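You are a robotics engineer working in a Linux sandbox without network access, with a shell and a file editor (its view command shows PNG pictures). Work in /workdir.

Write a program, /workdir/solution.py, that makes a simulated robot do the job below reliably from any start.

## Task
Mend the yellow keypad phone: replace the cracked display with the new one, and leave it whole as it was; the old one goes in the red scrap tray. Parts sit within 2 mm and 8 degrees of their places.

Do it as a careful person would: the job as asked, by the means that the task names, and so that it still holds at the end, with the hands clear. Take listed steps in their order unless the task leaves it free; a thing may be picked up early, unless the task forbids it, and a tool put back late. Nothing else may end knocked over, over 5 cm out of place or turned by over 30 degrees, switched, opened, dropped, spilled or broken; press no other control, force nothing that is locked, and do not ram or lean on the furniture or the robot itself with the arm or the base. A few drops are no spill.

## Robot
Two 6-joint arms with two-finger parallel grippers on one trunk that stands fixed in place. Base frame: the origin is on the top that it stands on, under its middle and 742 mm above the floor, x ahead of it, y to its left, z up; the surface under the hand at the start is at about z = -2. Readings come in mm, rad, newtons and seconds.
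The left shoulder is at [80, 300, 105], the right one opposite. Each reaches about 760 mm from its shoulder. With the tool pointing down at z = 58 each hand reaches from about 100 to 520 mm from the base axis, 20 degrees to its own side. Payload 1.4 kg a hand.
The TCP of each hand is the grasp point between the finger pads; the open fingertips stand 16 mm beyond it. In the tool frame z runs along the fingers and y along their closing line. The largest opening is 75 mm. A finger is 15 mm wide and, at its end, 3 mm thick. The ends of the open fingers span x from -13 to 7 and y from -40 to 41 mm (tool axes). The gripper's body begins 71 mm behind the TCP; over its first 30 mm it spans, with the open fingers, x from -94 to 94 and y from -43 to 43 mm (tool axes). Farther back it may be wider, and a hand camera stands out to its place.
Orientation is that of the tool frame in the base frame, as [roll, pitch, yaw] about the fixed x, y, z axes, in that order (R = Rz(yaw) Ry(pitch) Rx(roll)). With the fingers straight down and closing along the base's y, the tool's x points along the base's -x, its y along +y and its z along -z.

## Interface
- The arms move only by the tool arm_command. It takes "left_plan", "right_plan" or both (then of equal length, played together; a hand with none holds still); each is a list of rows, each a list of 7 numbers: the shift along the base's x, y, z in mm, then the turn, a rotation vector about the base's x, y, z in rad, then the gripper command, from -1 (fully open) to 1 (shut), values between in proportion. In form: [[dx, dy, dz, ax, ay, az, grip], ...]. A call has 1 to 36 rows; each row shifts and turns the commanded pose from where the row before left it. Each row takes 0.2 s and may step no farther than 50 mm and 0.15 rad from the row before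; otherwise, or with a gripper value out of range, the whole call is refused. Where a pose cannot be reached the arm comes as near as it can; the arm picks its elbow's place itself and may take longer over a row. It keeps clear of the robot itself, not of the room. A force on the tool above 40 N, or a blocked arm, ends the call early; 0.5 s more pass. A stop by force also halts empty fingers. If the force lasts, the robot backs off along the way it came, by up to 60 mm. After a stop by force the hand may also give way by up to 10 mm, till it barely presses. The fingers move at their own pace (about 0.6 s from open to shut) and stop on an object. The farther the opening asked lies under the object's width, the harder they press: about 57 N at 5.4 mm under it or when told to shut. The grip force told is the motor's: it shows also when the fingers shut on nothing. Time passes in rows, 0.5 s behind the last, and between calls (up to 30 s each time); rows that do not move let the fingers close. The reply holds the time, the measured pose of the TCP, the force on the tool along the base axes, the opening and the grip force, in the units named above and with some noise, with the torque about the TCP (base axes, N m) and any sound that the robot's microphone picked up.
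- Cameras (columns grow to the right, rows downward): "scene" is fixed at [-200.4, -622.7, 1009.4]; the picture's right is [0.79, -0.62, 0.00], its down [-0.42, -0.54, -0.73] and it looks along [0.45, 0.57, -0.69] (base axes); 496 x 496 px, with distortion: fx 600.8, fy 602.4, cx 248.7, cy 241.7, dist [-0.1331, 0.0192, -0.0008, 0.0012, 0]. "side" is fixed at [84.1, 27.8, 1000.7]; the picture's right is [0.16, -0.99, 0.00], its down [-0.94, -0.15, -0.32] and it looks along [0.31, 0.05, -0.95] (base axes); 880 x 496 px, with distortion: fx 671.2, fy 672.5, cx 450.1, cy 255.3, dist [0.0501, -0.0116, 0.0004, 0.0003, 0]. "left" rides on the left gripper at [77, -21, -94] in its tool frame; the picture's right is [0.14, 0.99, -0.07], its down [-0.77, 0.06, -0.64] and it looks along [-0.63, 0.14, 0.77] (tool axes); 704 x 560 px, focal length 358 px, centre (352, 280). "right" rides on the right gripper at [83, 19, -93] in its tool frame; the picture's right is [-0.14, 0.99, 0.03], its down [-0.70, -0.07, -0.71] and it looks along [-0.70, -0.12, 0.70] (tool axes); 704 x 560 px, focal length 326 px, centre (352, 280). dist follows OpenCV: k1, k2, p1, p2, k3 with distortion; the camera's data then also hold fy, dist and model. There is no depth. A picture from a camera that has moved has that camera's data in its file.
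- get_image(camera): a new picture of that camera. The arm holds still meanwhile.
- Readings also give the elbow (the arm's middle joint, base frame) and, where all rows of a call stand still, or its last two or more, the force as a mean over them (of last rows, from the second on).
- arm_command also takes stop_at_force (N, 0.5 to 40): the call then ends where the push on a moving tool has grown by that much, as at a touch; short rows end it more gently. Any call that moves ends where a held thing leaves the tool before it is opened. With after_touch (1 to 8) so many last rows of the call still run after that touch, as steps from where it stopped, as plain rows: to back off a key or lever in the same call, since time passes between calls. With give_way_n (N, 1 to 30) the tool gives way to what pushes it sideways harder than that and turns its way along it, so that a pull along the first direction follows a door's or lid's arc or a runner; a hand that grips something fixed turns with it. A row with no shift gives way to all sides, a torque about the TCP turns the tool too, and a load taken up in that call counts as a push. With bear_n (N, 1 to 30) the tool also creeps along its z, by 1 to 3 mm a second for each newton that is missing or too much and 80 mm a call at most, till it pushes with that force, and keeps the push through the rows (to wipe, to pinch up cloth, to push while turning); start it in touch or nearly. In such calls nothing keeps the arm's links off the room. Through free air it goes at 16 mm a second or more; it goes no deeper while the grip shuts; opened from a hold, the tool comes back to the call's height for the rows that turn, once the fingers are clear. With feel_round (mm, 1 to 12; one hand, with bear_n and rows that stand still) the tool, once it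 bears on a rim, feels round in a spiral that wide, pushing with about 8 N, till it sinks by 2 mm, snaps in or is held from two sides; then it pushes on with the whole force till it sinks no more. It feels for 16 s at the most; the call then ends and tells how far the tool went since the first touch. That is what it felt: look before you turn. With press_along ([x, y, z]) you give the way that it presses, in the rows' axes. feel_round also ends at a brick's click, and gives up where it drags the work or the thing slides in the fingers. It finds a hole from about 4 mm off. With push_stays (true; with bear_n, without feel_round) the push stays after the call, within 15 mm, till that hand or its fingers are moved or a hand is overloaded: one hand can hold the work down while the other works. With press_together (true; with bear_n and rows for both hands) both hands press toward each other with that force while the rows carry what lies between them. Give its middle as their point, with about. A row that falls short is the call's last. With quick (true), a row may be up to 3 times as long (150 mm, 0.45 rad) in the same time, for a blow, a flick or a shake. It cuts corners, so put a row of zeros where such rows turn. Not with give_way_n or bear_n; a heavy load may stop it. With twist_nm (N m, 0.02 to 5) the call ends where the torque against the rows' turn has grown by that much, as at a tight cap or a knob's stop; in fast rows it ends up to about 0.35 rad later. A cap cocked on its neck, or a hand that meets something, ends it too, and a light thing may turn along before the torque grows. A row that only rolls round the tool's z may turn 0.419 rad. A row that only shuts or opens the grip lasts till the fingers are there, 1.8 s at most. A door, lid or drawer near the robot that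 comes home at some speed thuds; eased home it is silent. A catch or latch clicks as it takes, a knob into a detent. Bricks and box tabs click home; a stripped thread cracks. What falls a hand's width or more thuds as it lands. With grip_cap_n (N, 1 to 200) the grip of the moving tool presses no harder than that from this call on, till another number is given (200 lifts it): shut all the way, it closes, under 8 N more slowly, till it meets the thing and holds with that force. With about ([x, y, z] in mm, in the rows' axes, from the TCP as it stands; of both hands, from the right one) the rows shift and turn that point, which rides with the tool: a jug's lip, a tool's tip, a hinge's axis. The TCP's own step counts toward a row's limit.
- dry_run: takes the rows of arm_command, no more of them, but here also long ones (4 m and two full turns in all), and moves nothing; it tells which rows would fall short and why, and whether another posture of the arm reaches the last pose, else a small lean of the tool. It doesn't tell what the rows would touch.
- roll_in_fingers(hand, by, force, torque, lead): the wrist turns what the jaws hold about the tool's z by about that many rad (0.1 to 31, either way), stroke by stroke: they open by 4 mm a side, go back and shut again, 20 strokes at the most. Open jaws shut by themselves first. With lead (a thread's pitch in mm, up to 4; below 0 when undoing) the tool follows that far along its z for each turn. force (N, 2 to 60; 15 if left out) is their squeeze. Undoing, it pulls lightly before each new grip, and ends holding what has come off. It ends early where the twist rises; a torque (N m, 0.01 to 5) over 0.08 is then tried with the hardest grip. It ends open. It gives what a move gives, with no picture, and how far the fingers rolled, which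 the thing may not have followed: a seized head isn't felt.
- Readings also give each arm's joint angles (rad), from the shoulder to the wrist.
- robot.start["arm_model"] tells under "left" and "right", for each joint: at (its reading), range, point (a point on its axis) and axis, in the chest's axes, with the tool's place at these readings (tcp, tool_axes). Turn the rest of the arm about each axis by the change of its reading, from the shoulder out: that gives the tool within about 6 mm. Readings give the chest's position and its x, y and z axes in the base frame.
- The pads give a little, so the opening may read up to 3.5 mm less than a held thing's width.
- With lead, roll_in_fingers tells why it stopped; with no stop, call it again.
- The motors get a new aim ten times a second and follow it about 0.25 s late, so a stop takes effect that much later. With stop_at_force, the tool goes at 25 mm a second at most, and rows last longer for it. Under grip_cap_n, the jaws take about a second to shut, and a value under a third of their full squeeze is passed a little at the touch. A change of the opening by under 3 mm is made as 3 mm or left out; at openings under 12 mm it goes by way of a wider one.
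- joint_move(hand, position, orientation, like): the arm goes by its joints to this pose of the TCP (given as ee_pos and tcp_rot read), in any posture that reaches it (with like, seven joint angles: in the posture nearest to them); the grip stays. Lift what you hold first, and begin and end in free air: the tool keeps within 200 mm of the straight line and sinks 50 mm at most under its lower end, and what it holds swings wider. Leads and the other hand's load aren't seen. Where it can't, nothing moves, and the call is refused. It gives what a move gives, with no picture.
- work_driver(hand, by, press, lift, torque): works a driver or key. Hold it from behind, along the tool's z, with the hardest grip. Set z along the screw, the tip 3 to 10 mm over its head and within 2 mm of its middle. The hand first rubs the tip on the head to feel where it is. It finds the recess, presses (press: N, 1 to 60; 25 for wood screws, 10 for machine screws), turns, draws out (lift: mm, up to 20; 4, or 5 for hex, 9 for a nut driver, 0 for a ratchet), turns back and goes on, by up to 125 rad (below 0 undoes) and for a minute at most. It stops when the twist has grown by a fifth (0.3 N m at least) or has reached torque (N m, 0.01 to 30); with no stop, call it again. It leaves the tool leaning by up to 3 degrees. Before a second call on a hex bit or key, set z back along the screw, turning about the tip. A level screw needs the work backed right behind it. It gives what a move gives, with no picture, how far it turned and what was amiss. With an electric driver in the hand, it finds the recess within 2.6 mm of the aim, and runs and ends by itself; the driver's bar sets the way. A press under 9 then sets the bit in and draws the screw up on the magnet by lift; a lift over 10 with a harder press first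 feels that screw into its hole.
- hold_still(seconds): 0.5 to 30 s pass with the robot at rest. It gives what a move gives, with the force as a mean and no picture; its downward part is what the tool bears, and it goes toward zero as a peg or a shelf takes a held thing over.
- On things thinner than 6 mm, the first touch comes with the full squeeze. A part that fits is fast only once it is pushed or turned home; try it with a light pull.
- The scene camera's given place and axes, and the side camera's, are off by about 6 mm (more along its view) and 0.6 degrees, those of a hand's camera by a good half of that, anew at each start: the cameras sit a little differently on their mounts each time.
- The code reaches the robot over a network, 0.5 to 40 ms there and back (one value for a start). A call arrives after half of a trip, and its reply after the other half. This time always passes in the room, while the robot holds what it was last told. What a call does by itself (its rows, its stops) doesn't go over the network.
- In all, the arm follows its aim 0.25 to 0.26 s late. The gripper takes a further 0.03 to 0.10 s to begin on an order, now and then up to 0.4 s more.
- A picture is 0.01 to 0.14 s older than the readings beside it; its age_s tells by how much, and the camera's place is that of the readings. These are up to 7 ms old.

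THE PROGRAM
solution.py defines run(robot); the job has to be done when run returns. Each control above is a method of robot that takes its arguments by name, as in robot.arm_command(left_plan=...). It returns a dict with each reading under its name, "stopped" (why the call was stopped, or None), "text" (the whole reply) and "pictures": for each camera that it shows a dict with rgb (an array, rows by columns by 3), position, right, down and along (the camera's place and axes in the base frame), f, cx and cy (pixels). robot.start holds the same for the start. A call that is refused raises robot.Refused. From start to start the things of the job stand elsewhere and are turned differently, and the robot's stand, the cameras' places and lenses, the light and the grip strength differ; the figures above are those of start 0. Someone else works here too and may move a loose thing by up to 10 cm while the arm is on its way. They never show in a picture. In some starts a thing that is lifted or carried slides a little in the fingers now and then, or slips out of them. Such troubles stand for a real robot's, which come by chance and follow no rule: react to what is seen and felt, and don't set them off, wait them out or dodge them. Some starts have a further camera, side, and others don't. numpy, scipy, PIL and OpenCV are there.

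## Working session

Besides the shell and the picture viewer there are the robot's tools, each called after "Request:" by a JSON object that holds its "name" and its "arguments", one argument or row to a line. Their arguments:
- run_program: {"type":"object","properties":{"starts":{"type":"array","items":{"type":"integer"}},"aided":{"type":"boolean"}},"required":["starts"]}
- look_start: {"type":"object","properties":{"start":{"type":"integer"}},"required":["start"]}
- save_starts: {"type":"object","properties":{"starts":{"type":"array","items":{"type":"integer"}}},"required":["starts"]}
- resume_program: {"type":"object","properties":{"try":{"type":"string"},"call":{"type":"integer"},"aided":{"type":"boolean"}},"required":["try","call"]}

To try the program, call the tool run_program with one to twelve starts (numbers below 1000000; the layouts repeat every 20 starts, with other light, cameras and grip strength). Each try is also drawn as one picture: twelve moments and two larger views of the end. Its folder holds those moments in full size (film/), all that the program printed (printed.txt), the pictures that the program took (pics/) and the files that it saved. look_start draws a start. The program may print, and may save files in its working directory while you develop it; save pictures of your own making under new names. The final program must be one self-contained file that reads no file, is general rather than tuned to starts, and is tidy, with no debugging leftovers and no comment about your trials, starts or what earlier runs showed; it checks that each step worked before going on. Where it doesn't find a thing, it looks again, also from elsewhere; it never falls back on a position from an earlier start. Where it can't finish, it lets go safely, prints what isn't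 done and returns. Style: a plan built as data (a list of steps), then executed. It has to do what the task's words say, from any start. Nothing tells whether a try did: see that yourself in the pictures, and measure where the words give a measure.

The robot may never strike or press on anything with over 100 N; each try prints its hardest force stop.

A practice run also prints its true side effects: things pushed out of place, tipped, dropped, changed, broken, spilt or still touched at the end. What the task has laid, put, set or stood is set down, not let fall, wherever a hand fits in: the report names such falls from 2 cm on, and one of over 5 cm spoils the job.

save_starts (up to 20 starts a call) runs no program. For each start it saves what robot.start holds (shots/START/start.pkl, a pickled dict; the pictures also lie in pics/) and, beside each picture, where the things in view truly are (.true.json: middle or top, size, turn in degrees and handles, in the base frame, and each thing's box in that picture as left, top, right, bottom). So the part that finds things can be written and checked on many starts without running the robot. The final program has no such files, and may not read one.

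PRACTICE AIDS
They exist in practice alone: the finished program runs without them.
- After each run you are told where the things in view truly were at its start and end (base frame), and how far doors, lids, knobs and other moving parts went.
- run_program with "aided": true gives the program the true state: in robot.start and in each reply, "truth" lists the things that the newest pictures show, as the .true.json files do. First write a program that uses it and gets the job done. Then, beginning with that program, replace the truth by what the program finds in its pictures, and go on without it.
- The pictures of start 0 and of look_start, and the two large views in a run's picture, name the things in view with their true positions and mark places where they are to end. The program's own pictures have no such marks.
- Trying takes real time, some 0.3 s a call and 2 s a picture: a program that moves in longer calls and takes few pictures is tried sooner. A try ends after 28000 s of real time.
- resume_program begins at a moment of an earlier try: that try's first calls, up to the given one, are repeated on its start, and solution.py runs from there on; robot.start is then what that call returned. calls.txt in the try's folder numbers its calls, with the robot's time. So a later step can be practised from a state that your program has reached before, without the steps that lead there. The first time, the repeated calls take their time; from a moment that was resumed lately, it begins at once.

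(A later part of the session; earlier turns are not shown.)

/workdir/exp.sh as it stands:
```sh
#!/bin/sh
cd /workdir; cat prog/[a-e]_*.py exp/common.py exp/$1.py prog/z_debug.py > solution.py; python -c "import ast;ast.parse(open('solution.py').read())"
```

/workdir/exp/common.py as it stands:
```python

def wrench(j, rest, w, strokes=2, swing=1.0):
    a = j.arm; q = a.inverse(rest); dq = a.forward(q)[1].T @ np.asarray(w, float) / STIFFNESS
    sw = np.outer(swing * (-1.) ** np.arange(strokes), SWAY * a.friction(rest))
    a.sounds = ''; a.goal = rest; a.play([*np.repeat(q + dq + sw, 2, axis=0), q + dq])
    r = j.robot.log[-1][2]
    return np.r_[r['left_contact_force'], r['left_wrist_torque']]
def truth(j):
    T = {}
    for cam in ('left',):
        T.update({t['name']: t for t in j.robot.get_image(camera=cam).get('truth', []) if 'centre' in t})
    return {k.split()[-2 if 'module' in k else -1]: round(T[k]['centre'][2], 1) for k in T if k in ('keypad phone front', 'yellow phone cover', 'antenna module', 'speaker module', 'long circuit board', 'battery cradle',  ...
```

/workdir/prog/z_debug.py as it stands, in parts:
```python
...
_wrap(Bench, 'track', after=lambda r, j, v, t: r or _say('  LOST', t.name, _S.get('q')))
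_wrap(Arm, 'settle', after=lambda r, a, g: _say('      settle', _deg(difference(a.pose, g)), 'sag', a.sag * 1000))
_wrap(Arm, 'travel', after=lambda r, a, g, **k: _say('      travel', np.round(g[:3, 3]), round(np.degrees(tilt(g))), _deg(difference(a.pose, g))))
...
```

```bash
cd /workdir && cat prog/c_vision.py
```

```text
# ---------------------------------------------------------------- vision

# Halves the part of a colour difference that light and shade can explain.
HUE_FIRST = np.eye(3, dtype=np.float32) - np.float32(0.5 / 3)


def tone(rgb):
    """Colour on a scale where differences do not depend on exposure or cast."""
    return np.log(np.asarray(rgb, np.float32) + 12) @ HUE_FIRST


class View:
    """A picture together with the pose of the camera that took it."""

    def __init__(self, picture, camera):
        self.camera = camera
        self.image = cv2.GaussianBlur(np.asarray(picture["rgb"], np.float32), (0, 0), 0.7)
        self.size = np.array(self.image.shape[1::-1])
        self.focal = float(picture["f"])
        self.centre = np.array([picture["cx"], picture["cy"]]) - 0.5

    def project(self, points):
        """Pixels and depths of points."""
        local = apply(inv(self.camera), points)
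        depth = np.maximum(local[..., 2], 1)
        return local[..., :2] / depth[..., None] * self.focal + self.centre, depth

    def inside(self, pixels, margin=4):
        return ((pixels > margin) & (pixels < self.size - 1 - margin)).all(axis=-1)

    def colours(self, pixels):
        return cv2.remap(self.image, pixels.astype(np.float32), None, cv2.INTER_LINEAR,
                         borderMode=cv2.BORDER_REPLICATE)

    def paint(self, solids):
        """Function that tells which solid (counted from 1) is seen at given pixels."""
        labels = np.zeros(self.size[::-1], np.uint8)
        for number, solid in enumerate(solids, 1):
            pixels, depth = self.project(solid.corners)
            if depth.max() > 15:
                fill(labels, pixels, number)

        def seen_at(pixels):
            index = np.clip(np.round(pixels), 0, self.size - 1).astype(int)
            return labels[index[..., 1], index[..., 0]]
        return seen_at

    def ground_plan(self, points, screens):
        """Tones at a grid of points, and which of them are not hidden by the screens."""
        pixels, depth = self.project(points)
        visible = self.inside(pixels) & (depth > 15) & (self.paint(screens)(pixels) == 0)
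        visible = cv2.erode(visible.astype(np.uint8), np.ones((3, 3), np.uint8)) > 0
        return tone(self.colours(pixels)), visible


def fill(image, points, value):
    hull = cv2.convexHull(points.astype(np.float32))
    cv2.fillConvexPoly(image, np.round(hull * 16).astype(np.int32), value, cv2.LINE_8, 4)


def outline(view, scene, spacing=4.0):
    """Visible points on the outlines of the solids that move, with the contrast expected there."""
    scene = sorted(scene, key=lambda solid: solid.layer)
    rows = [np.zeros((0, 7))]
    for number, solid in enumerate(scene, 1):
        if not (solid.moves and solid.weight):
            continue
        pixels, depth = view.project(solid.corners)
        if depth.min() < 15:
            continue
        first = cv2.convexHull(pixels.astype(np.float32), returnPoints=False)[:, 0]
        second = np.roll(first, -1)
        sides = pixels[second] - pixels[first]
        lengths = norm(sides, axis=1) + 1e-9
        run = np.r_[0, np.cumsum(lengths)]
        count = int(np.clip(run[-1] / spacing, 12, 400))
        along = (np.arange(count) + 0.5) * run[-1] / count
        side = np.searchsorted(run, along) - 1
        a, b, share = first[side], second[side], (along - run[side]) / lengths[side]
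        share = (share * depth[a] / (share * depth[a] + (1 - share) * depth[b]))[:, None]
        rows.append(np.c_[solid.corners[a] * (1 - share) + solid.corners[b] * share,
                          sides[side, ::-1] * (1, -1) / lengths[side, None],
                          np.tile((number, solid.weight), (count, 1))])
    rows = np.vstack(rows)
    points, normals, own = rows[:, :3], rows[:, 3:5], rows[:, 5].astype(int)
    pixels = view.project(points)[0]
    seen_at = view.paint(scene)
    deep, within, beside, beyond = (seen_at(pixels + d * normals) for d in (-2.5, -1, 2, 3.5))
    tones = tone([COLOURS["ground"]] + [COLOURS[solid.colour] for solid in scene])
    contrast = tones[beside] - tones[own]
    strength = norm(contrast, axis=1)
    keep = ((deep <= own) & (within == own) & (beside < own) & (beyond < own)
            & view.inside(pixels) & (strength > 0.15))
    return SimpleNamespace(points=points[keep], pixels=pixels[keep], normals=normals[keep],
                           weights=rows[keep, 6], strength=strength[keep], view=view,
                           contrast=contrast[keep] / strength[keep, None])


def edges_nearby(line, reach):
    """Offsets and qualities of the picture's edges along each normal of an outline."""
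    steps = np.arange(-reach - 2, reach + 3.0)
    pixels = line.pixels[:, None] + steps[:, None] * line.normals[:, None]
    tangents = line.normals[:, None, ::-1] * (1, -1)
    profile = sum(line.view.colours(pixels + d * tangents) for d in (-1.3, 0, 1.3)) / 3
    slope = norm(profile[:, 2:] - profile[:, :-2], axis=2)
    before, here, after = slope[:, :-2], slope[:, 1:-1], slope[:, 2:]
    change = tone(profile[:, 4:]) - tone(profile[:, :-4])
    wanted = np.einsum("nkc,nc->nk", change, line.contrast)
    quality = ((here >= before) & (here > after) & (here > 5)) * 1.0
    quality *= np.clip((wanted - 0.04) / np.minimum(0.45 * line.strength[:, None], 0.3), 0, 1)
    quality *= np.clip(2 * wanted / (norm(change, axis=2) + 1e-6) - 0.4, 0, 1)
    fraction = 0.5 * (before - after) / np.minimum(before - 2 * here + after, -1e-6)
    return steps[2:-2] + np.clip(fraction, -0.5, 0.5), quality


def edges_afar(line, reach):
    """Like edges_nearby, from the shift, turn and zoom that suit the whole outline best."""
    tones = tone(cv2.GaussianBlur(line.view.image, (0, 0), 1.3))
    slopes = np.dstack([cv2.Sobel(tones, -1, 1, 0), cv2.Sobel(tones, -1, 0, 1)]) / 8
    spokes = (line.pixels - line.pixels.mean(axis=0)) @ (1, 1j)
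    changes = 0.035 * (np.arange(-2, 3) if reach > 30 else np.arange(-1, 2))
    warps = np.array([spokes * (zoom + 1j * turn) for zoom in changes for turn in changes])
    warps = np.stack([warps.real, warps.imag], axis=-1)
    half, rim = reach // 2, int(np.abs(warps).max() / 2) + 1
    size, pad = 2 * half + 1, 2 * (half + rim)
    slopes = np.pad(slopes, ((pad, pad), (pad, pad), (0, 0)))
    probes = (line.normals[:, :, None] * line.contrast[:, None]).reshape(-1, 6).astype(np.float32)
    corners = np.round(warps / 2).astype(int) + rim
    votes = np.zeros((len(warps), size, size), np.float32)
    for i, (u, v) in enumerate(np.round(line.pixels).astype(int)):
        window = slopes[v:v + 2 * pad + 1:2, u:u + 2 * pad + 1:2]
        vote = np.clip(window @ probes[i] / 0.05 - 0.1, 0, 1) * float(line.weights[i])
        for tally, (column, row) in zip(votes, corners[:, i]):
            tally += vote[row:row + size, column:column + size]
    best, row, column = np.unravel_index(votes.argmax(), votes.shape)
    moves = warps[best] + 2 * (np.array([column, row]) - half)
    return (moves * line.normals).sum(axis=1)[:, None], np.full((len(moves), 1), 1e5)


def fit(sights, pivot, spread, reach=0):
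    """Move the solids that move until their outlines lie on the edges in the pictures.

    sights are pairs of a view and a scene; spread tells how far the solids may be
    expected to shift along and turn about the axes of pivot; reach is the width of
    the first search in pixels.  Gives the moved pivot and the share of the outline found.
    """
    prior = np.diag(np.asarray(spread, float) ** -2)
    stages = [(edges_afar, reach, 6, (1e3,) * 4)] if reach else []
    stages += [(edges_nearby, 7, 4, (6, 4, 3, 2, 2)), (edges_nearby, 4, 4, (2, 1.5, 1.2, 1.2))]
    frame = pivot
    for find_edges, width, spacing, blurs in stages:
        motion, matches = frame @ inv(pivot), []
        for view, scene in sights:
            moved = [placed([s], motion, True)[0] if s.moves else s for s in scene]
            line = outline(view, moved, spacing)
            if len(line.points) < 15:
                return pivot, 0.0
            matches.append((line, apply(inv(frame), line.points), *find_edges(line, width)))
        for blur in blurs:
            matrix, pull, shares = prior.copy(), -prior @ offset(frame, pivot), []
            for line, local, offsets, quality in matches:
                view = line.view
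                pixels, depth = view.project(apply(frame, local))
                misses = offsets - ((pixels - line.pixels) * line.normals).sum(axis=1)[:, None]
                trust = quality / (1 + (misses / blur) ** 2) ** 2
                best = np.arange(len(trust)), trust.argmax(axis=1)
                slope = np.c_[line.normals * view.focal,
                              -(line.normals * (pixels - view.centre)).sum(axis=1)]
                slope = slope / depth[:, None] @ (inv(view.camera) @ frame)[:3, :3]
                slope = np.c_[slope, np.cross(local, slope)]
                weighted = slope.T * trust[best] * line.weights / blur ** 2
                matrix += weighted @ slope
                pull += weighted @ misses[best]
                found = (np.abs(misses[best]) < 1) & (quality[best] > 0.3)
                shares.append(np.average(found, weights=line.weights))
            step = np.linalg.solve(matrix, pull)
            frame = frame @ pose(step[:3], step[3:])
    return frame, float(np.mean(shares))


def fit_lying(view, solids, backdrop, guess, reach):
    """Like fit, for a thing that is taken to lie level unless a tilt suits clearly better."""
    def fit_from(pivot, lean):
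        scene = backdrop + placed(solids, pivot, moves=True)
        return fit([(view, scene)], pivot, (12, 12, 8, lean, lean, 0.15), reach)

    level, share = fit_from(levelled(guess), 0.004)
    if share < 0.93:
        tilted, tilted_share = fit_from(guess, 0.15)
        if tilted_share > share + 0.07:
            return tilted, tilted_share
    return levelled(level), share


def grid(centre, half, cell):
    """Level square grid of points; columns run along x and rows along y."""
    steps = np.arange(-int(half / cell), int(half / cell) + 1) * cell
    x, y = np.meshgrid(steps, steps)
    return np.dstack([x, y, 0 * x]) + centre


def likely_places(view, solids, near, radius, turns, screens, count=3, cell=1.5):
    """Scores and poses, best first, where the colours look like these solids lying level."""
    points = grid(near[:3, 3], radius + np.abs(solids[0].corners).max() + 8, cell)
    image, visible = view.ground_plan(points, screens)
    if not visible.any():
        return []
    visible = visible.astype(np.float32)
    image = (image - image[visible > 0].mean(axis=0)) * visible[..., None]
    channels, energy = cv2.split(image), (image ** 2).sum(axis=2)
    ray = near[:3, 3] - view.camera[:3, 3]

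    def sums(values, stencil):
        return cv2.filter2D(values, -1, np.ascontiguousarray(stencil, np.float32),
                            borderType=cv2.BORDER_CONSTANT)

    solids, scores = sorted(solids, key=lambda solid: solid.layer), []
    tones = tone([COLOURS["ground"]] + [COLOURS[solid.colour] for solid in solids])
    for turn in turns:
        shapes = [apply(pose(turn=(0, 0, heading(near) + turn)), s.corners) for s in solids]
        shapes = [(s[:, :2] - s[:, 2:] * ray[:2] / ray[2]) / cell for s in shapes]
        half = int(np.abs(np.vstack(shapes)).max()) + 5
        labels = np.zeros((2 * half + 1, 2 * half + 1), np.uint8)
        for number, shape in enumerate(shapes, 1):
            fill(labels, shape + half, number)
        mask = cv2.dilate(labels, np.ones((7, 7), np.uint8)) > 0
        model = (tones[labels] - tones[labels[mask]].mean(axis=0)) * mask[..., None]
        area = np.maximum(sums(visible, mask), 1)
        both, of_image = 0, sums(energy, mask)
        of_model = sums(visible, (model ** 2).sum(axis=2))
        for channel, wanted in zip(channels, cv2.split(model)):
            image_sum, model_sum = sums(channel, mask), sums(visible, wanted)
            both += sums(channel, wanted) - image_sum * model_sum / area
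            of_image -= image_sum ** 2 / area
            of_model -= model_sum ** 2 / area
        of_model = np.maximum(of_model, 0.6 * (model ** 2).sum())
        scores.append(both / np.sqrt(np.maximum(of_image, 0.1 * of_model) * of_model))
    best, which, places = np.max(scores, axis=0), np.argmax(scores, axis=0), []
    best[norm(points - near[:3, 3], axis=2) > radius] = 0
    for _ in range(count):
        peak = np.unravel_index(best.argmax(), best.shape)
        frame = pose(points[peak], (0, 0, heading(near) + turns[which[peak]]))
        places.append((float(best[peak]), frame))
        best[norm(points - points[peak], axis=2) < 42] = 0
    return places


class TableMap:
    """Where the table was bare when it was last seen."""
    CELL = 3.0

    def __init__(self, view, jig):
        self.points = grid(jig[:3, 3], 330, self.CELL)
        self.bare = np.zeros(self.points.shape[:2], bool)
        around_jig = apply(jig, slab(-100, 100, 60, 0, 0, 25))[None]
        pixels = view.project(around_jig)[0]
        self.colour = np.median(tone(view.colours(pixels))[view.inside(pixels)], axis=0)

    def update(self, view, screens):
        tones, visible = view.ground_plan(self.points, screens)
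        visible &= norm(self.points - view.camera[:3, 3], axis=2) < 340
        change = cv2.blur(tones, (3, 3)) - self.colour
        hue_change = change - change.mean(axis=2, keepdims=True)
        alike = (norm(hue_change, axis=2) < 0.16) & (norm(change, axis=2) < 0.6)
        self.bare[visible] = alike[visible]

    def is_bare(self, frame, half_length, half_width):
        x, y = np.meshgrid(np.linspace(-1, 1, 25) * half_length,
                           np.linspace(-1, 1, 17) * half_width)
        cells = (apply(frame, np.dstack([x, y, 0 * x])) - self.points[0, 0]) / self.CELL
        cells = np.clip(np.round(cells), 0, len(self.bare) - 1).astype(int)
        return self.bare[cells[..., 1], cells[..., 0]].mean() > 0.985
```

```bash
cd /workdir && cat prog/d_arm.py
```

```text
# ---------------------------------------------------------------- arm

HAND_IN_TOOL = pose((1.4, 0, 15.8), np.diag([-1.0, 1.0, -1.0]))
FULL_OPENING = 75.0
STIFFNESS = np.array([80, 80, 80, 10, 10, 10]) * 1e3    # of the joints, N mm per rad
LEAST_BEND, STEADY_BEND = 0.5, 0.85     # of the elbow; a straighter one is not exact
SWAY = np.array([1, 1, -1, 1, 1, 1])    # neighbouring joints sway against each other


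class Arm:
    """The left arm, in terms of hand poses as its motors read them.

    The joints are soft and stick.  On long moves their aims therefore run ahead by
    what friction takes, and on exact ones they sway by just enough to break loose.
    """

    def __init__(self, robot):
        self.robot = robot
        model = robot.start["arm_model"]["left"]
        chest = np.array(robot.start["chest position"])
        self.used = [i for i, (low, high) in enumerate(model["range"]) if high > low]
        self.zero = np.array(model["at"])[self.used]
        self.limits = np.array(model["range"])[self.used].T
        self.pivots = np.array(model["point"])[self.used] + chest
        self.axes = [axis / norm(axis) for axis in np.array(model["axis"])[self.used]]
        self.rest = pose_from_axes(model["tcp"] + chest, model["tool_axes"]) @ HAND_IN_TOOL
        self.base = pose(self.pivots[0])
        self.sounds = ""
        self.sag = np.zeros(6)
        self.width = FULL_OPENING
        self.read(robot.start)
        self.goal = self.commanded = self.pose

    def read(self, reply):
        turn = Rotation.from_euler("xyz", reply["left_tcp_rot"]).as_matrix()
        self.pose = pose(reply["left_ee_pos"], turn) @ HAND_IN_TOOL
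        self.joints = np.array(reply["left_joint angles"])[self.used]
        self.opening = reply["left_opening"]
        self.sounds += str(reply.get("heard", ""))

    def forward(self, joints):
        """Hand pose and Jacobian at these joint angles."""
        frame, axes, pivots = np.eye(4), [], []
        for axis, pivot, angle in zip(self.axes, self.pivots, joints - self.zero):
            axes.append(frame[:3, :3] @ axis)
            pivots.append(apply(frame, pivot))
            frame = frame @ pose(pivot, axis * angle) @ pose(-pivot)
        frame = frame @ self.rest
        return frame, np.c_[np.cross(axes, frame[:3, 3] - pivots), axes].T

    def inverse(self, goal, joints=None):
        joints = self.joints if joints is None else joints
        for _ in range(40):
            frame, jacobian = self.forward(joints)
            step = np.linalg.lstsq(jacobian, difference(goal, frame), rcond=None)[0]
            if np.abs(step).max() < 1e-5:
                return joints
            joints = joints + step * min(1, 0.25 / np.abs(step).max())
            joints[2] = max(joints[2], self.limits[0, 2])
        raise Mishap("a place is out of reach")

    def reaches(self, goal, bend=LEAST_BEND):
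        """Whether the pose leaves play in every joint and keeps the elbow bent."""
        try:
            joints = self.inverse(goal)
        except Mishap:
            return False
        return joints[2] > bend and np.all(np.abs(joints - self.limits.mean(axis=0))
                                           < np.ptp(self.limits, axis=0) / 2 - 0.06)

    def leaned(self, goal, bend=LEAST_BEND):
        """The pose with the fingers pointed outward by as little as it takes to reach it."""
        for share in np.linspace(0, 1, 21):
            frame = goal @ pose(turn=(0, -0.6 * share, 0))
            if self.reaches(frame, bend + (LEAST_BEND - bend) * share ** 2):
                return frame
        raise Mishap("a place is out of reach")

    def bearing(self, frame):
        return np.arctan2(*(frame - self.base)[1::-1, 3])

    def friction(self, frame):
        """How far each joint's aim must lead before the joint moves."""
        shoulder = np.clip(4 + 0.09 * distance(frame, self.base), 19, 43)
        return np.array([15, shoulder, 23, 28, 25, 20]) / 1000

    def give(self):
        """Joint offsets that make the hand pull upward by 1 N, and their height in mm."""
        upward = self.forward(self.joints)[1][2]
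        return upward / STIFFNESS, upward @ (upward / STIFFNESS)

    def path(self, goal, pace):
        """Poses and joint angles on an arc round the base, from the last goal to this one."""
        start, whole = self.goal, difference(goal, self.goal)
        count = int(max(norm(whole[:3]), 250 * norm(whole[3:])) / pace) + 1
        polar = [(distance(f, self.base), self.bearing(f)) for f in (start, goal)]
        joints, way = self.joints, []
        for i, (radius, angle) in enumerate(np.linspace(*polar, count + 1)):
            frame = shifted(start, whole * i / count)
            frame[:2, 3] = self.base[:2, 3] + radius * np.array([np.cos(angle), np.sin(angle)])
            joints = self.inverse(frame, joints)
            way.append((frame, joints))
        self.goal = goal
        return way

    def play(self, aims, **options):
        rows, to_tool = [], inv(HAND_IN_TOOL)
        for aim in aims:
            aim = np.clip(aim + self.sag, self.limits[0] + 0.025, self.limits[1] - 0.025)
            frame = self.forward(aim)[0]
            step = difference(frame @ to_tool, self.commanded @ to_tool)
            count = int(max(norm(step[:3]) / 49, norm(step[3:]) / 0.148)) + 1
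            rows += [[*map(float, step / count), self.grip_value()]] * count
            self.commanded = frame
        for first in range(0, len(rows), 36):
            self.send(rows[first:first + 36], **options)

    def send(self, rows, **options):
        reply = self.robot.arm_command(left_plan=rows, **options)
        self.read(reply)
        if reply["stopped"]:
            self.goal = self.commanded = self.pose
            raise Mishap(f"the arm stopped ({reply['stopped']})")

    def grip_value(self):
        return float(1 - 2 * self.width / FULL_OPENING)

    def grip(self, width, squeeze=200):
        self.width = min(width, FULL_OPENING)
        self.send([[0, 0, 0, 0, 0, 0, self.grip_value()]], grip_cap_n=squeeze)

    def travel(self, goal, pace=14):
        way = self.path(goal, pace)
        aims = [joints + 0.85 * self.friction(frame) * np.tanh((joints - before) / 5e-4)
                for (_, before), (frame, joints) in zip(way, way[1:])]
        self.play(aims + [aims[-1], aims[-1], way[-1][1]])

    def ease(self, goal, swing=(1.0, 1.0), strokes=2, pull=0.0, pace=2.5):
        """Creep to a pose, swaying, and sway on there; pull is an upward force to end with."""
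        aims = [joints for _, joints in self.path(goal, pace)[1:]]
        swings = np.r_[np.ones(len(aims)), np.linspace(*swing, strokes)]
        swings *= (-1) ** np.arange(len(swings), 0, -1)
        aims = np.array(aims + [aims[-1]] * strokes) + pull * self.give()[0]
        swayed = aims + np.outer(swings, SWAY * self.friction(goal))
        self.play([*np.repeat(swayed, 2, axis=0), aims[-1]])

    def settle(self, goal, tolerance=1.5):
        """Come to rest at a pose in free air, and learn how the joints sag there."""
        for gain in (0.6, 0.4, *[0.25] * 6):
            self.ease(goal, swing=(1.15, 0.8), strokes=6)
            miss = self.inverse(goal) - self.inverse(self.pose)
            self.sag = np.clip(self.sag + gain * miss, -0.03, 0.03)
            if np.all(np.abs(offset(self.pose, goal)[:3]) < tolerance):
                return
```

```bash
cd /workdir && sed -n 1,330p prog/e_work.py
```

```text
# ---------------------------------------------------------------- seeing

# Places in the jig's frame from where the bench round it is overlooked.
OUTLOOKS = [(10, 130), (-70, 110), (-150, 40), (-150, -130), (-70, -130), (10, -120)]
ALL_ROUND = np.radians(np.arange(-180, 180, 10))


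class Bench:
    """What is known about the things on the bench and the hand's true place among them."""

    def __init__(self, robot):
        self.robot = robot
        self.arm = Arm(robot)
        picture = self.picture()
        camera = pose_from_axes(picture["position"],
                                [picture[axis] for axis in ("right", "down", "along")])
        self.mounting = inv(self.arm.pose) @ camera     # the camera in the hand frame
        self.bias = np.zeros(6)                         # of the arm's readings
        self.parts = {part.name: part for part in phone_parts()}
        self.jig = Thing("phone", JIG, pose=pose())
        self.tray = Thing("scrap tray", TRAY, rests_at=4)
        self.ribs = []
        self.table = None
        self.held = None
        self.hold = None                                # the held part in the hand frame

    def bias_axes(self, frame):
        """The readings' tilt turns with the arm's base, their roll lies along the fingers."""
        return np.c_[pose(turn=(0, 0, self.arm.bearing(frame)))[:3, :2], frame[:3, 2]]

    def error(self, reading):
        return np.r_[self.bias[:3], self.bias_axes(reading) @ self.bias[3:]]

    @property
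    def hand(self):
        return shifted(self.arm.pose, self.error(self.arm.pose))

    def reading(self, hand):
        """What the arm reads when the hand truly has this pose."""
        return shifted(hand, -self.error(shifted(hand, -self.error(hand))))

    def learn_hand(self, hand):
        error = difference(hand, self.arm.pose)
        self.bias = np.r_[error[:3], np.linalg.solve(self.bias_axes(self.arm.pose), error[3:])]

    def rescale(self, factor):
        """Correct the size of the phone, and with it the distance from which it is seen."""
        for thing in [self.jig, *self.parts.values()]:
            thing.scale *= factor
        sight_line = (self.hand @ self.mounting - self.jig.pose)[:3, 3]
        self.learn_hand(pose((factor - 1) * sight_line) @ self.hand)

    def seat(self, part):
        return self.jig.pose @ pose(np.multiply(part.origin, part.scale))

    def where(self, thing):
        if thing is self.held:
            return self.hand @ self.hold
        return self.seat(thing) if thing.seated else thing.pose

    def phone(self):
        return [self.jig] + [part for part in self.parts.values() if part.seated]

    def solids(self, things, moves=False):
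        return [solid for thing in things if thing
                for solid in placed(thing.solids, self.where(thing), moves)]

    def screens(self):
        """What travels with the camera and hides a part of its view."""
        return placed(hand_model(self.arm.opening), self.hand) + self.solids([self.held])

    def known(self):
        return [thing for thing in (self.jig, self.tray, *self.parts.values())
                if self.where(thing) is not None]

    def backdrop(self, *without):
        """Everything that may be in a picture, but for some things."""
        others = [thing for thing in self.known() if thing not in without]
        return self.solids(others) + placed(hand_model(self.arm.opening), self.hand)

    def picture(self):
        return self.robot.get_image(camera="left")["pictures"]["left"]

    def look(self):
        return View(self.picture(), self.hand @ self.mounting)

    def sight_jig(self, view):
        """Correct the hand's pose by where the jig appears."""
        hand, phone = self.hand, self.phone()
        sights = [(view, self.backdrop(*phone) + self.solids(phone, moves=True))]
        for reach, needed in ((24, 0.75), (70, 0.55)):
            moved, share = fit(sights, hand, (6, 6, 6, 0.015, 0.015, 0.02), reach)
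            if share > needed:
                self.learn_hand(hand @ inv(moved) @ hand)
                view.camera = self.hand @ self.mounting
                return
        raise Mishap("the jig was not recognised")

    def track(self, view, part):
        """Correct the pose of a held or loose part; tells whether it was seen."""
        backdrop, guess = self.backdrop(part), self.where(part)
        for reach, needed in ((16, 0.8), (60, 0.62)):
            if part is self.held:
                found, share = fit([(view, backdrop + placed(part.solids, guess, moves=True))],
                                   guess, (2, 0.4, 1.5, 0.01, 0.05, 0.01), reach)
            else:
                found, share = fit_lying(view, part.solids, backdrop, guess, reach)
            if share > needed:
                if part is self.held:
                    self.hold = inv(self.hand) @ found
                part.pose = found
                return True
        return False

    def see(self, part=None):
        """Take a picture, and bring the hand's pose and that of the part up to date."""
        view = self.look()
        if distance(self.hand, self.jig.pose) < 65:
            self.sight_jig(view)
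        if part and not part.seated and not self.track(view, part):
            raise Mishap(f"the {part.name} is not where it was")

    def in_sight(self, view, height):
        """Middle of what a view shows at some height above the table, turned like the jig."""
        camera = view.camera[:3, 3]
        ray = apply(self.hand, (-15, 0, 0)) - camera
        point = camera + ray * (self.jig.pose[2, 3] + height - camera[2]) / ray[2]
        return pose(point, self.jig.pose[:3, :3])

    def recognise(self, view, solids, backdrop, heights):
        """Pose and share of outline found of the best match for the solids anywhere in view."""
        results = [(None, 0.0)]
        for height in heights:
            near = self.in_sight(view, height)
            for score, guess in likely_places(view, solids, near, 170, ALL_ROUND, self.screens()):
                for guess in (guess, reversed_ends(guess)) if score > 0.3 else ():
                    found, share = fit_lying(view, solids, backdrop, guess, 40)
                    if tilt(found) < 0.7 and abs(found[2, 3] - near[2, 3]) < 40:
                        results.append((found, share))
        return max(results, key=lambda result: result[1])

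    def spot(self, view, thing):
        """Search a whole picture for the tray or a loose part; gives a score if it is found."""
        if thing is self.tray:
            turns = np.radians(np.arange(-45, 45, 9))
            places = likely_places(view, thing.solids, self.in_sight(view, thing.rests_at), 170,
                                   turns, self.screens() + self.solids(self.phone()), 1, cell=4)
            score, found = places[0] if places else (0.0, None)
        else:
            found, score = self.recognise(view, thing.solids, self.backdrop(thing),
                                          (2, 14, 30) if thing.fallen else (6,))
        if score < (0.55 if thing is self.tray else 0.68):
            return 0.0
        thing.pose = found
        return score

    def spot_ribs(self, view, near, radius):
        """Scores and poses of the parts mat's ribs round a place."""
        screens = self.screens() + self.solids(self.known())
        turns = np.radians(np.arange(-30, 31, 3))
        places = likely_places(view, RIB, near, radius, turns, screens, count=6, cell=1.2)
        return [place for place in places if place[0] > 0.48]


# ---------------------------------------------------------------- handling

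CLOSE = np.array([1.6, 1.6, 2.5, 0.035, 0.035, 0.03])
EXACT = np.array([1.0, 1.0, 1.8, 0.02, 0.02, 0.012])


class Handler(Bench):
    """Taking, carrying, pressing and setting down."""

    def clear_height(self):
        """Height of the hand at which it passes over the phone; loads are carried low."""
        tops = [solid.corners[:, 2].max() for solid in self.solids(self.phone())]
        top = max(*tops, self.jig.pose[2, 3] + 34 * self.jig.scale)
        if not self.held:
            return top + 16
        lowest = self.solids([self.held])[0].corners[:, 2].min()
        return top + 7 + max(0, self.hand[2, 3] - lowest)

    def is_roomy(self, hand):
        """Whether the hand and its camera keep away from the robot's own body."""
        camera = hand @ self.mounting
        return (distance(camera, self.arm.base) > 105 and distance(camera, pose()) > 60
                and distance(hand, self.arm.base) > 150)

    def travel(self, goal):
        self.arm.travel(self.arm.leaned(self.reading(goal)))

    def go(self, goal):
        """Move to a pose, keeping above whatever lies between."""
        if distance(self.hand, goal) > 12:
            height = self.clear_height()
            for corner in (self.hand, goal):
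                if corner[2, 3] < height - 2:
                    self.travel(at_height(corner, height))
        self.travel(goal)

    def rise(self, height):
        self.arm.ease(self.arm.leaned(raised(self.arm.pose, height)), pace=4)

    def outlook(self, frame):
        """A place near this one from where to look round."""
        radius = distance(frame, self.arm.base)
        outward = np.r_[(frame - self.arm.base)[:2, 3] / radius, 0]
        frame = pose(outward * (np.clip(radius, 195, 370) - radius)) @ frame
        while not self.is_roomy(frame) or frame[0, 3] < 130:
            frame = pose((10, 0, 0)) @ frame
        return at_height(frame, self.clear_height() if self.held else self.jig.pose[2, 3] + 95)

    def search(self, thing):
        """Look for a thing from round its last place, and then all over the bench."""
        frames = [self.jig.pose @ pose((x, y, 0)) for x, y in OUTLOOKS]
        if thing.pose is not None:
            last = pose(thing.pose[:3, 3], self.jig.pose[:3, :3])
            frames[:0] = [last @ pose((x, y, 0))
                          for x, y in ((-50, 0), (-60, 60), (-60, -60), (-120, 0))]
        for frame in frames:
            self.go(self.outlook(frame))
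            if self.spot(self.look(), thing):
                return
        raise Mishap(f"the {thing.name} was not found")

    def approach(self, thing):
        """Come to stand over the tray or a loose part, wherever it has got to."""
        if thing.pose is None:
            self.search(thing)
        for _ in range(4):
            expected = thing.pose
            short = np.clip(distance(expected, self.arm.base) - 420, 0, 40)
            self.go(at_height(levelled(expected) @ pose((-short, 0, 0)), self.clear_height()))
            view = self.look()
            if not (thing is not self.tray and self.track(view, thing) or self.spot(view, thing)):
                self.search(thing)
            elif distance(thing.pose, expected) < 15:
                return
        raise Mishap(f"the {thing.name} does not stay in sight")

    def align(self, goal, part, tolerance):
        """Bring the hand to goal(), which changes with what is seen; tells whether it got there."""
        for _ in range(6):
            self.arm.settle(self.reading(goal()), 0.8 * tolerance[:3])
            self.see(part)
            if np.all(np.abs(offset(self.hand, goal())) < tolerance):
                return True
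        return False

    def lower(self, goal):
        """Go down toward a pose until something bears the hand, and rest lightly there."""
        goal = self.reading(goal)
        for depth in (3.5, 7, 10.5, 14, 17.5):
            self.arm.ease(raised(goal, -depth), swing=(1.1, 1.0), strokes=4, pace=1.6)
            if self.arm.pose[2, 3] > goal[2, 3] - depth + 2.5:
                self.arm.ease(at_height(goal, self.arm.pose[2, 3] - 1), swing=(1.0, 0.8))
                return
        raise Mishap("nothing was felt under the hand")

    def press(self):
        """Push down harder and harder; tells whether a catch was heard to snap."""
        rest = self.arm.goal
        for force in range(8, 33, 4):
            if "snap" in self.arm.sounds:
                break
            self.arm.ease(rest, pull=-force)
        self.arm.ease(at_height(rest, self.arm.pose[2, 3]))
        return "snap" in self.arm.sounds

    def span(self, part):
        """Opening at which the fingers pass a part; round a display they stay over the deck."""
        in_phone = distance(self.where(part), self.seat(part)) < 10
        return 2 * part.extent[1] + (6 if in_phone and "display" in part.name else 12)

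    def feels(self, part):
        return -3 < self.arm.opening - 2 * part.extent[1] < 1.3

    def holds_well(self, part, slack=1.0):
        """Whether the part sits in the fingers so that it can be put into its seat."""
        x, _, z, *turn = offset(inv(self.hold), part.grip)
        return max(abs(x) / 5, abs(z) / part.leeway, norm(turn) / 0.15) < slack

    def grip_for(self, part):
        """The hand's pose in the part's frame, and whether it can be taken up exactly.

        Where it cannot, or need not be, the fingers simply go as deep as they get.
        """
        def leaned(grip, frame, bend):
            above = self.reading(raised(frame @ grip, 14))
            return grip @ inv(above) @ self.arm.leaned(above, bend)

        fine = leaned(part.grip, self.seat(part), LEAST_BEND)
        far = distance(self.where(part), self.seat(part)) > 30
        grip = leaned(fine, self.where(part), STEADY_BEND if far else LEAST_BEND)
        if tilt(grip) > tilt(fine) + 0.07:
            return at_height(grip, -2.5), False
        if part.name == "cracked display" or (
                part.fallen and (part.handle[2] < 0 or tilt(part.pose) > 0.1)):
            return at_height(grip, -1.6), False
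        return grip, True

    def take(self, part):
        """Get a part into the fingers and clear of what it lay on."""
        if self.held is not part:
            self.grasp(part)
            self.lift(part)
        self.see(part)

    def grasp(self, part):
        self.arm.grip(self.span(part))
        if not part.seated:
            self.approach(part)
        grip, exact = self.grip_for(part)
        clearance = part.extent[2] - grip[2, 3] + (7 if exact else 9)
        self.go(raised(self.where(part) @ grip, clearance + 5))
        if not self.align(lambda: self.where(part) @ raised(grip, clearance), part, CLOSE):
            raise Mishap(f"the hand does not come to rest over the {part.name}")
        tolerance = np.r_[1.5, 1.5, 0.55 * part.leeway, CLOSE[3:]]
        if not exact:
            self.arm.ease(self.reading(self.where(part) @ grip), swing=(1.1, 0.9), strokes=4)
        elif not self.align(lambda: self.where(part) @ grip, part, tolerance):
            raise Mishap(f"the fingers do not come to rest beside the {part.name}")
        self.arm.grip(0, part.squeeze)
        if not self.feels(part):
            raise Mishap(f"the fingers missed the {part.name}")
        self.see(part)
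        self.hold, self.held = inv(self.hand) @ self.where(part), part
        part.seated = part.fallen = False

    def unsnap(self, part):
```

```bash
cd /workdir && sed -n 331,650p prog/e_work.py; cat ed.py lg.sh pv.py tmp/base.py
```

```text
        """Pull straight up, a newton harder each time, so that only the weakest catch opens."""
        start, self.arm.sounds = self.arm.pose, ""
        for force in range(1, 31):
            self.arm.ease(start, pull=force)
            if "pop" in self.arm.sounds or self.arm.pose[2, 3] > start[2, 3] + 5:
                return
        raise Mishap(f"the {part.name} does not come off")

    def lift(self, part):
        start = self.arm.pose
        if part.snaps and distance(self.where(part), self.seat(part)) < 5:
            self.unsnap(part)
        self.arm.goal = at_height(start, self.arm.pose[2, 3])
        self.arm.ease(self.arm.leaned(raised(start, part.entry + 5)), pace=3)
        if not self.feels(part):
            raise Mishap(f"the {part.name} slipped")

    def release(self):
        part = self.held
        part.pose, self.held = self.where(part), None
        self.arm.grip(self.span(part))
        self.rise(part.extent[2] - offset(self.hand, part.pose)[2] + 7)

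    def set_down(self, spot):
        """Lower the held part onto a spot, let go, and see that it lies there."""
        part, goal = self.held, spot @ inv(self.hold)
        above = self.reading(raised(goal, 14))
        goal = goal @ inv(above) @ self.arm.leaned(above)
        self.go(raised(goal, 18))
        self.arm.settle(self.reading(raised(goal, 12)))
        self.lower(goal)
        self.release()
        self.see(part)

    def effort(self, spot):
        """How far a spot is to carry to, and how awkward for the arm."""
        radius = distance(spot, self.arm.base)
        return distance(spot, self.jig.pose) + 2 * max(radius - 340, 220 - radius, 0)

    def usable(self, hand):
        return self.is_roomy(hand) and self.arm.reaches(self.reading(raised(hand, 25)))

    def board_rib(self):
        """The rib kept for the board, which is too thin to be taken off the table again."""
        ribs = [rib for rib in self.ribs if self.usable(rib.pose)]
        if not ribs:
            raise Mishap("no rib of the parts mat was found in reach")
        return min(ribs, key=lambda rib: self.effort(rib.pose))

    def is_free(self, part, rib, spot):
        """Whether the part and the fingers fit on a spot, on a rib or else on the bare table."""
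        taken = [(other.pose, other.extent) for other in self.known()
                 if other is not part and not other.seated]
        taken.append((self.board_rib().pose, self.parts["board"].extent))
        if not rib:
            taken += [(other.pose, MAT_ROUND_RIB) for other in self.ribs]
        room = part.extent[:2] + ((7, 12) if rib else (14, 22))
        return (all(np.any(np.abs(offset(spot, frame)[:2]) > room + extent[:2])
                    for frame, extent in taken)
                and (bool(rib) or self.table.is_bare(spot, *room)))

    def free_place(self, part):
        """A rib (or None for the bare table) and the spot on it where the held part can lie."""
        if part.name == "board":
            return self.board_rib(), self.board_rib().pose
        places = [(rib, rib.pose @ pose((x, 0, 0))) for rib in self.ribs for x in part.rib_places]
        places += [(None, self.jig.pose @ pose((x, y, 0)))
                   for x in range(-210, 31, 10) for y in range(-130, 191, 10)]
        places.sort(key=lambda place: self.effort(place[1]) + (90 if place[0] else 0))
        for rib, spot in places:
            if self.is_free(part, rib, spot) and self.usable(spot @ inv(self.hold)):
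                return rib, spot
        raise Mishap(f"there is no room for the {part.name}")

    def put_aside(self, part):
        """Lay the held part on a free place, after a look that the place is still there."""
        for _ in range(5):
            rib, spot = self.free_place(part)
            beside = spot @ pose((-15, 50 if rib else 0, 0)) @ inv(self.hold)
            self.go(at_height(beside, self.clear_height()))
            view = self.look()
            self.track(view, part)
            if rib:
                found = self.spot_ribs(view, rib.pose, 25)
                if found:
                    spot, rib.pose = found[0][1] @ inv(rib.pose) @ spot, found[0][1]
                    return self.set_down(spot)
                self.look_round()
            else:
                self.table.update(view, self.screens())
                if self.is_free(part, None, spot):
                    return self.set_down(spot)
        raise Mishap(f"no place stays free for the {part.name}")

    def look_round(self, wanted=()):
        """Map the bare table and the mat's ribs, and keep the best sighting of wanted things."""
        ribs, best = [], {thing: (0.0, thing.pose) for thing in wanted}
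        for x, y in OUTLOOKS:
            self.go(self.outlook(self.jig.pose @ pose((x, y, 0))))
            view = self.look()
            self.table.update(view, self.screens())
            ribs += self.spot_ribs(view, self.in_sight(view, 11), 130)
            for thing in wanted:
                if best[thing][0] < 0.9 and (score := self.spot(view, thing)) > best[thing][0]:
                    best[thing] = score, thing.pose
                thing.pose = best[thing][1]
        self.ribs = []
        for _, frame in sorted(ribs, key=lambda rib: -rib[0]):
            in_row = any(50 < distance(frame, other) < 95 and abs(offset(other, frame)[5]) < 0.07
                         for _, other in ribs)
            if in_row and all(distance(frame, rib.pose) > 50 for rib in self.ribs):
                self.ribs.append(Thing("rib", RIB, pose=frame))

    def hover(self, part, lean=pose()):
        """Hold a part just above its seat; one that sits askew is laid down and taken anew."""
        def goal():
            return raised(self.seat(part) @ lean @ inv(self.hold), part.entry)

        for _ in range(4):
            self.take(part)
            if self.holds_well(part):
                self.go(raised(goal(), 6))
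                self.see(part)
                if not self.align(goal, part, EXACT):
                    raise Mishap(f"the {part.name} does not come to rest over its seat")
                if self.holds_well(part, slack=1.3):
                    self.arm.sounds = ""
                    return
            self.put_aside(part)
        raise Mishap(f"the {part.name} does not sit well in the fingers")

    def coax(self, part, tolerance):
        """Slide the held part, which rests on the phone, until it is seen right over its seat."""
        for _ in range(5):
            self.see(part)
            miss = difference(self.seat(part), self.where(part))
            if norm(miss[:2]) < tolerance:
                return
            self.arm.ease(shifted(self.arm.goal, miss * (1, 1, 0, 0, 0, 1)), (1.1, 0.8), 4)

    def require_fit(self, part, sideways, height, angle):
        """Check that the part, as last seen, is no farther than this from its seat."""
        error = offset(self.where(part), self.seat(part))
        if norm(error[:2]) > sideways or error[2] > height or norm(error[3:]) > angle:
            raise Mishap(f"the {part.name} is not in its seat")

    def leave_seated(self, part, *limits):
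        self.release()
        self.see(part)
        self.require_fit(part, *limits)
        part.seated = True

    def recover(self):
        """Take stock after a mishap and get clear of whatever the hand touches."""
        self.arm.goal = self.arm.pose
        self.arm.ease(self.arm.pose)
        part = self.held
        if part and not self.feels(part):
            part.pose, part.fallen, self.held = self.where(part), True, None
        if not self.held and self.arm.opening > 20:
            self.arm.grip(max(self.arm.width, self.arm.opening + 8))
        self.rise(np.clip(self.clear_height() - self.hand[2, 3], 0, 16))


# ---------------------------------------------------------------- the job

class Job(Handler):
    """The steps of PLAN.  Each one checks its result and can be begun again after a mishap."""

    def calibrate(self, _):
        """Find the camera's place on the hand from the fingers' outlines at several openings."""
        self.travel(self.arm.base @ pose((200, -95, 45)))
        sights = []
        for width in (15, 35, 55, FULL_OPENING):
            self.arm.grip(width)
            fingers = placed(hand_model(self.arm.opening), pose(), moves=True)
            sights.append((View(self.picture(), self.mounting), fingers))
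        moved, share = fit(sights, self.mounting, (3, 3, 5, 0.002, 0.002, 0.002), 40)
        if share < 0.45:
            raise Mishap("the fingers were not recognised")
        self.mounting = self.mounting @ inv(moved) @ self.mounting

    def find_phone(self):
        solids = placed(self.solids(self.phone()), inv(self.jig.pose))
        for x, y in ((200, -95), (260, -160), (150, -160), (200, 20), (290, -60), (200, -250)):
            self.travel(self.arm.base @ pose((x, y, 45)))
            found, share = self.recognise(self.look(), solids, self.screens(), (0,))
            if share > 0.7:
                self.jig.pose = levelled(found)
                self.learn_hand(self.jig.pose @ inv(found) @ self.hand)
                return
        raise Mishap("the phone was not found")

    def measure(self, _):
        """Find the phone; get its heading from the arm's moves and its size from a touch."""
        self.find_phone()
        seen, read = [], []
        for x, y in ((-40, 0), (-10, 35), (25, 0), (-10, -35)):
            self.travel(self.jig.pose @ pose((x, y, 72)))
            self.see()
            seen.append(offset(self.hand, self.jig.pose)[:2] @ (1, 1j))
            read.append(self.arm.pose[:2, 3] @ (1, 1j))
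        stretch = np.polyfit(seen, read, 1)[0]
        if not 0.8 < abs(stretch) * self.jig.scale < 1.25:
            raise Mishap("what was taken for the phone has the wrong size")
        self.rescale(abs(stretch))
        hand, axes = inv(self.jig.pose) @ self.hand, pose(turn=(0, 0, np.angle(stretch)))
        self.jig.pose = pose((self.arm.pose - axes @ hand)[:3, 3]) @ axes
        self.learn_hand(self.jig.pose @ hand)

        cover = self.parts["cover"]
        top = raised(self.seat(cover), cover.extent[2])
        self.arm.grip(16)
        self.travel(raised(top, 18))
        self.align(lambda: raised(top, 12), None, CLOSE)
        self.lower(top)
        self.see()
        camera_height = (self.hand @ self.mounting - top)[2, 3]
        tips = apply(self.hand, slab(-5.6, 5.6, 9, 0, 0))[:, 2].min() - top[2, 3]
        self.rescale(1 - tips / camera_height)
        self.rise(16)
        self.arm.grip(FULL_OPENING)
        self.table = TableMap(self.look(), self.jig.pose)

    def survey(self, _):
        wanted = [self.tray, self.parts["new display"]]
        self.look_round(wanted)
        for thing in wanted:
            if thing.pose is None:
                self.search(thing)
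        self.board_rib()

    def park(self, part):
        self.take(part)
        self.put_aside(part)

    def scrap(self, part):
        self.take(part)
        self.approach(self.tray)
        self.set_down(self.tray.pose)
        self.travel(at_height(self.hand, self.clear_height()))
        self.spot(self.look(), self.tray)
        if distance(part.pose, self.tray.pose) > 25:
            raise Mishap(f"the {part.name} is not in the tray")

    def lay_in(self, part):
        """Put a display into its shallow pocket: one corner first, which finds the pocket's own."""
        corner = part.extent * (-1, 1, 0)

        def tipped(x, y, z, share):
            turn = share * np.radians([-2.5, -3, 0])
            return pose(corner + (x, y, z), turn) @ pose(-corner)

        self.hover(part, tipped(2.5, -2.5, 0, 1))
        sink = -0.6 - 1.2 * self.arm.give()[1]
        for frame, swing in ((tipped(2.5, -2.5, sink, 1), 1.0), (tipped(-6, 8, sink, 1), 1.0),
                             (tipped(-6, 8, sink, 0), 1.0), (tipped(0, 0, sink, 0), 0.7)):
            self.arm.ease(self.reading(self.seat(part) @ frame @ inv(self.hold)),
                          swing=(1.0, swing), strokes=4, pace=1.6)
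        self.coax(part, 0.55)
        self.leave_seated(part, 1.0, 0.8, 0.04)

    def mount(self, part):
        """Lower the board onto the pins of its posts."""
        self.hover(part)
        self.lower(self.seat(part) @ inv(self.hold))
        self.coax(part, 0.55)
        self.leave_seated(part, 1.0, 1.0, 0.04)

    def snap_on(self, part):
        self.hover(part)
        self.lower(self.seat(part) @ inv(self.hold))
        self.coax(part, 1.0)
        self.require_fit(part, 1.5, 2.7, 0.1)
        snapped = self.press()
        self.leave_seated(part, 1.5, 1.5 if snapped else 0.4, 0.08)

    def withdraw(self):
        """Put down what is still held and take the hand away from the work."""
        if self.held:
            try:
                self.put_aside(self.held)
            except Mishap:
                self.recover()
        if self.held:
            self.lower(raised(self.hand, -12))
            self.release()
        self.go(self.outlook(self.hand @ pose((-40, 0, 0))))


def attempt(job, title, action):
    """Do one step, beginning again after each mishap; tells whether it got done."""
    for count in range(ATTEMPTS):
        try:
            if count:
                job.recover()
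            action()
            return True
        except (Mishap, job.robot.Refused) as mishap:
            print(f"{title}: {mishap}")
    return False


def run(robot):
    job = Job(robot)
    steps = list(PLAN)
    while steps:
        verb, name = steps[0]
        if not attempt(job, f"{verb} {name}", lambda: getattr(job, verb)(job.parts.get(name))):
            break
        steps.pop(0)
    attempt(job, "withdraw", job.withdraw)
    if steps:
        print("Not done:", ", ".join(" ".join(step) for step in steps))
    else:
        print("The phone is mended and the cracked display lies in the tray.")
def sub(f,a,b,n=1):
    f='/workdir/prog/'+f if '/' not in f else f
    s=open(f).read()
    assert s.count(a)==n,(s.count(a),a)
    open(f,'w').write(s.replace(a,b))

def block(f,start,end,new):
    f='/workdir/prog/'+f; s=open(f).read(); assert s.count(start)==1,start; i=s.index(start); j=s.index(end,i+1) if end else len(s); open(f,'w').write(s[:i]+new+s[j:])
#!/bin/sh
# lg.sh run start from to [pattern to drop]
f=$(ls -d runs/$(printf %03d $1)_start$2)/debug.txt
awk -v a=$3 -v b=$4 '$1>=a && $1<=b' $f | grep -v "${5:-XXXX}" | sed -e 's/  */ /g' -e 's/\[ /[/g' -e 's/ \]/]/g' | cut -c1-190
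# pv.py scale cols run:start:n ... [crop=x0,y0,x1,y1] [g=gamma]
import sys; from dev import *
a=sys.argv[1:]; opt=dict(x.split('=') for x in a if '=' in x); a=[x for x in a if '=' not in x]; ims=[]; C={}
crop=tuple(map(int,opt['crop'].split(','))) if 'crop' in opt else (0,0,704,560)
for x in a[2:]:
    run,st,n=map(int,x.split(':')); L=C.setdefault((run,st),None) or load(run,st); C[run,st]=L; i=0; f=None
    for nm,k,r in L[1:]:
        if nm=='note': continue
        i+=1
        if 'left' in r.get('pictures',{}) and (i<=n or f is None): f=r['pictures']['left']['file']
    im=cv2.imread(f)[::-1,::-1][crop[1]:crop[3],crop[0]:crop[2]]; im=(255*(im/255.)**float(opt.get('g',.75))).astype(np.uint8)
    im=cv2.resize(im,None,fx=float(a[0]),fy=float(a[0]),interpolation=cv2.INTER_AREA if float(a[0])<1 else cv2.INTER_CUBIC); cv2.putText(im,x,(4,14),0,.45,(0,0,255),1); ims.append(im)
mont(ims,'tmp/m.png',int(a[1]),flip=False)
from dev import *
import time
exec(''.join(open(f).read() for f in sorted(glob.glob('/workdir/prog/[a-e]_*.py'))))
np.set_printoptions(precision=2,suppress=True,linewidth=200)
dg=lambda d:np.r_[d[:3],np.degrees(d[3:])]
class R_:
    def get_image(s,camera): return dict(pictures=dict(left=s.pic))
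MM=pickle.load(open('/workdir/tmp/mounts2.pkl','rb'))[1]; JJ=pickle.load(open('/workdir/tmp/jig3.pkl','rb'))
def job23(st):
    S=shots(23,st); T={o['tag']:o for o in S}; rb=R_(); rb.start=S[0]['start']; rb.pic=S[0]['pic']; j=Job(rb)
    def at(tag): rb.pic=T[tag]['pic']; j.arm.read(T[tag]['r']); return j.look()
    j.mounting=inv(MM[st]@HAND_IN_TOOL)
    j.jig.pose=JJ[st][1]
    for x in [j.jig,*j.parts.values()]: x.scale=JJ[st][2]
    j.sight_jig(at('near'))
    return j,at,start_of(st)[1]
def replay(run,st):
    """returns job, at(n) -> view with the state of the look at call n, list of ns"""
    L=load(run,st); rb=R_(); rb.start=L[0][2]; looks={}; r=L[0][2]
    for i,(n,k,x) in enumerate(L):
        if 'left_ee_pos' in x: r=x
        if n=='note' and k['tag']=='look': looks[k['n']]=(k,L[i-1][2]['pictures']['left'],r)
    rb.pic=L[1][2]['pictures']['left']; j=Job(rb); j.log=L
    def at(n):
        k,p,r=looks[n]; p=dict(p); p['rgb']=rgb(p); rb.pic=p; j.arm.read(r); j.bias=k['bias'].copy(); j.mounting=k['mounting']; j.hold=k['hold']
        for t in [j.jig,j.tray,*j.parts.values()]: t.pose,t.seated,t.fallen,t.scale=k['things'][t.name]
        j.held=j.parts.get(k['held']); j.ribs=[Thing('rib',RIB,pose=q) for q in k['ribs']]
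        v=j.look(); v.rgb=p['rgb']; return v
    return j,at,sorted(looks)
def overlay(v,scene,s=2,pad=20,gamma=.7,box=None):
    line=outline(v,scene); off,q=edges_nearby(line,4); good=((abs(off)<1)&(q>.3)).any(1); uv=line.pixels
    x0,y0,x1,y1=box or (max(0,int(uv[:,0].min())-pad),max(0,int(uv[:,1].min())-pad),min(v.size[0],int(uv[:,0].max())+pad),min(v.size[1],int(uv[:,1].max())+pad))
    c=cv2.resize(v.rgb[y0:y1,x0:x1,::-1],None,fx=s,fy=s,interpolation=cv2.INTER_CUBIC); c=(255*(c/255.)**gamma).astype(np.uint8)
    for p,g in zip(uv,good): cv2.circle(c,tuple(np.round(((p-(x0,y0)+.5)*s-.5)*16).astype(int)),18,(0,255,0) if g else (0,0,255),-1,cv2.LINE_AA,4)
    return c
def plan(v,F,k,z,xr,yr,s=7,gamma=.6):
    """rectified view of plane z (nominal jig coords) of frame F (jig-like origin); x up, y left"""
    xs=np.arange(xr[1],xr[0],-1/s); ys=np.arange(yr[1],yr[0],-1/s); Y,X=np.meshgrid(ys,xs)
    u=v.project(apply(F,np.dstack([X,Y,0*X+z])*k))[0].astype(np.float32)
    im=cv2.remap(v.rgb[:,:,::-1].copy(),u,None,cv2.INTER_CUBIC); im=(255*(im/255.)**gamma).astype(np.uint8)
    for x in range(int(np.ceil(xr[0]/10))*10,int(xr[1]),10):
        cv2.putText(im,str(x),(0,int((xr[1]-x)*s)+4),0,.4,(0,0,255))
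        for y in range(int(np.ceil(yr[0]/10))*10,int(yr[1]),10): cv2.drawMarker(im,(int((yr[1]-y)*s),int((xr[1]-x)*s)),(0,0,255),cv2.MARKER_CROSS,5)
    return im
```

```bash
cd /workdir && sed -i "s/_wrap(Arm, 'settle', after=lambda r, a, g: /_wrap(Arm, 'settle', after=lambda r, a, g, *x: /" prog/z_debug.py && ./exp.sh e3 && grep -n "settle" prog/z_debug.py && cat fake.py | head -40
```

```text
49:_wrap(Arm, 'settle', after=lambda r, a, g, *x: _say('      settle', _deg(difference(a.pose, g)), 'sag', a.sag * 1000))
from dev import *
class Fake:
    class Refused(Exception): pass
    def __init__(s,n,G):
        s.G=G; s.start=pickle.load(open(f'shots/{n}/start.pkl','rb')); s.start['truth']=[]
        for f in glob.glob(f'shots/{n}/pics/*.true.json'):
            j=json.load(open(f)); s.start['truth']+=(j if isinstance(j,list) else j['things'])
        s.r=dict(s.start,pictures={},text='time',stopped=None); s.T=G['tool_pose'](s.r,'left'); s.a=G['Arm'](s,'left'); s.t=0
    def arm_command(s,left_plan,**k):
        G=s.G; s.t+=.2*len(left_plan)+.5
        for r in np.array(left_plan):
            assert np.linalg.norm(r[:3])<50 and np.linalg.norm(r[3:6])<.15,r
            s.T=G['shift'](s.T,r[:6]); s.a.q=s.a.ik(s.T)
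        q=np.zeros(7); q[s.a.idx]=s.a.q
        s.r=dict(s.r,left_ee_pos=s.T[:3,3],left_tcp_rot=G['Rot'].from_matrix(s.T[:3,:3]).as_euler('xyz')); s.r['left_joint angles']=q; return s.r
    def get_image(s,camera): return dict(pictures={camera:s.start['pictures'][camera]})
if __name__=='__main__':
    G={}; exec(open('solution.py').read(),G)
    for n in range(20):
        f=Fake(n,G)
        try: G['run'](f); print(n,round(f.t),end='; ')
        except Exception as e: print(n,repr(e))
    os.remove('log.pkl')
```

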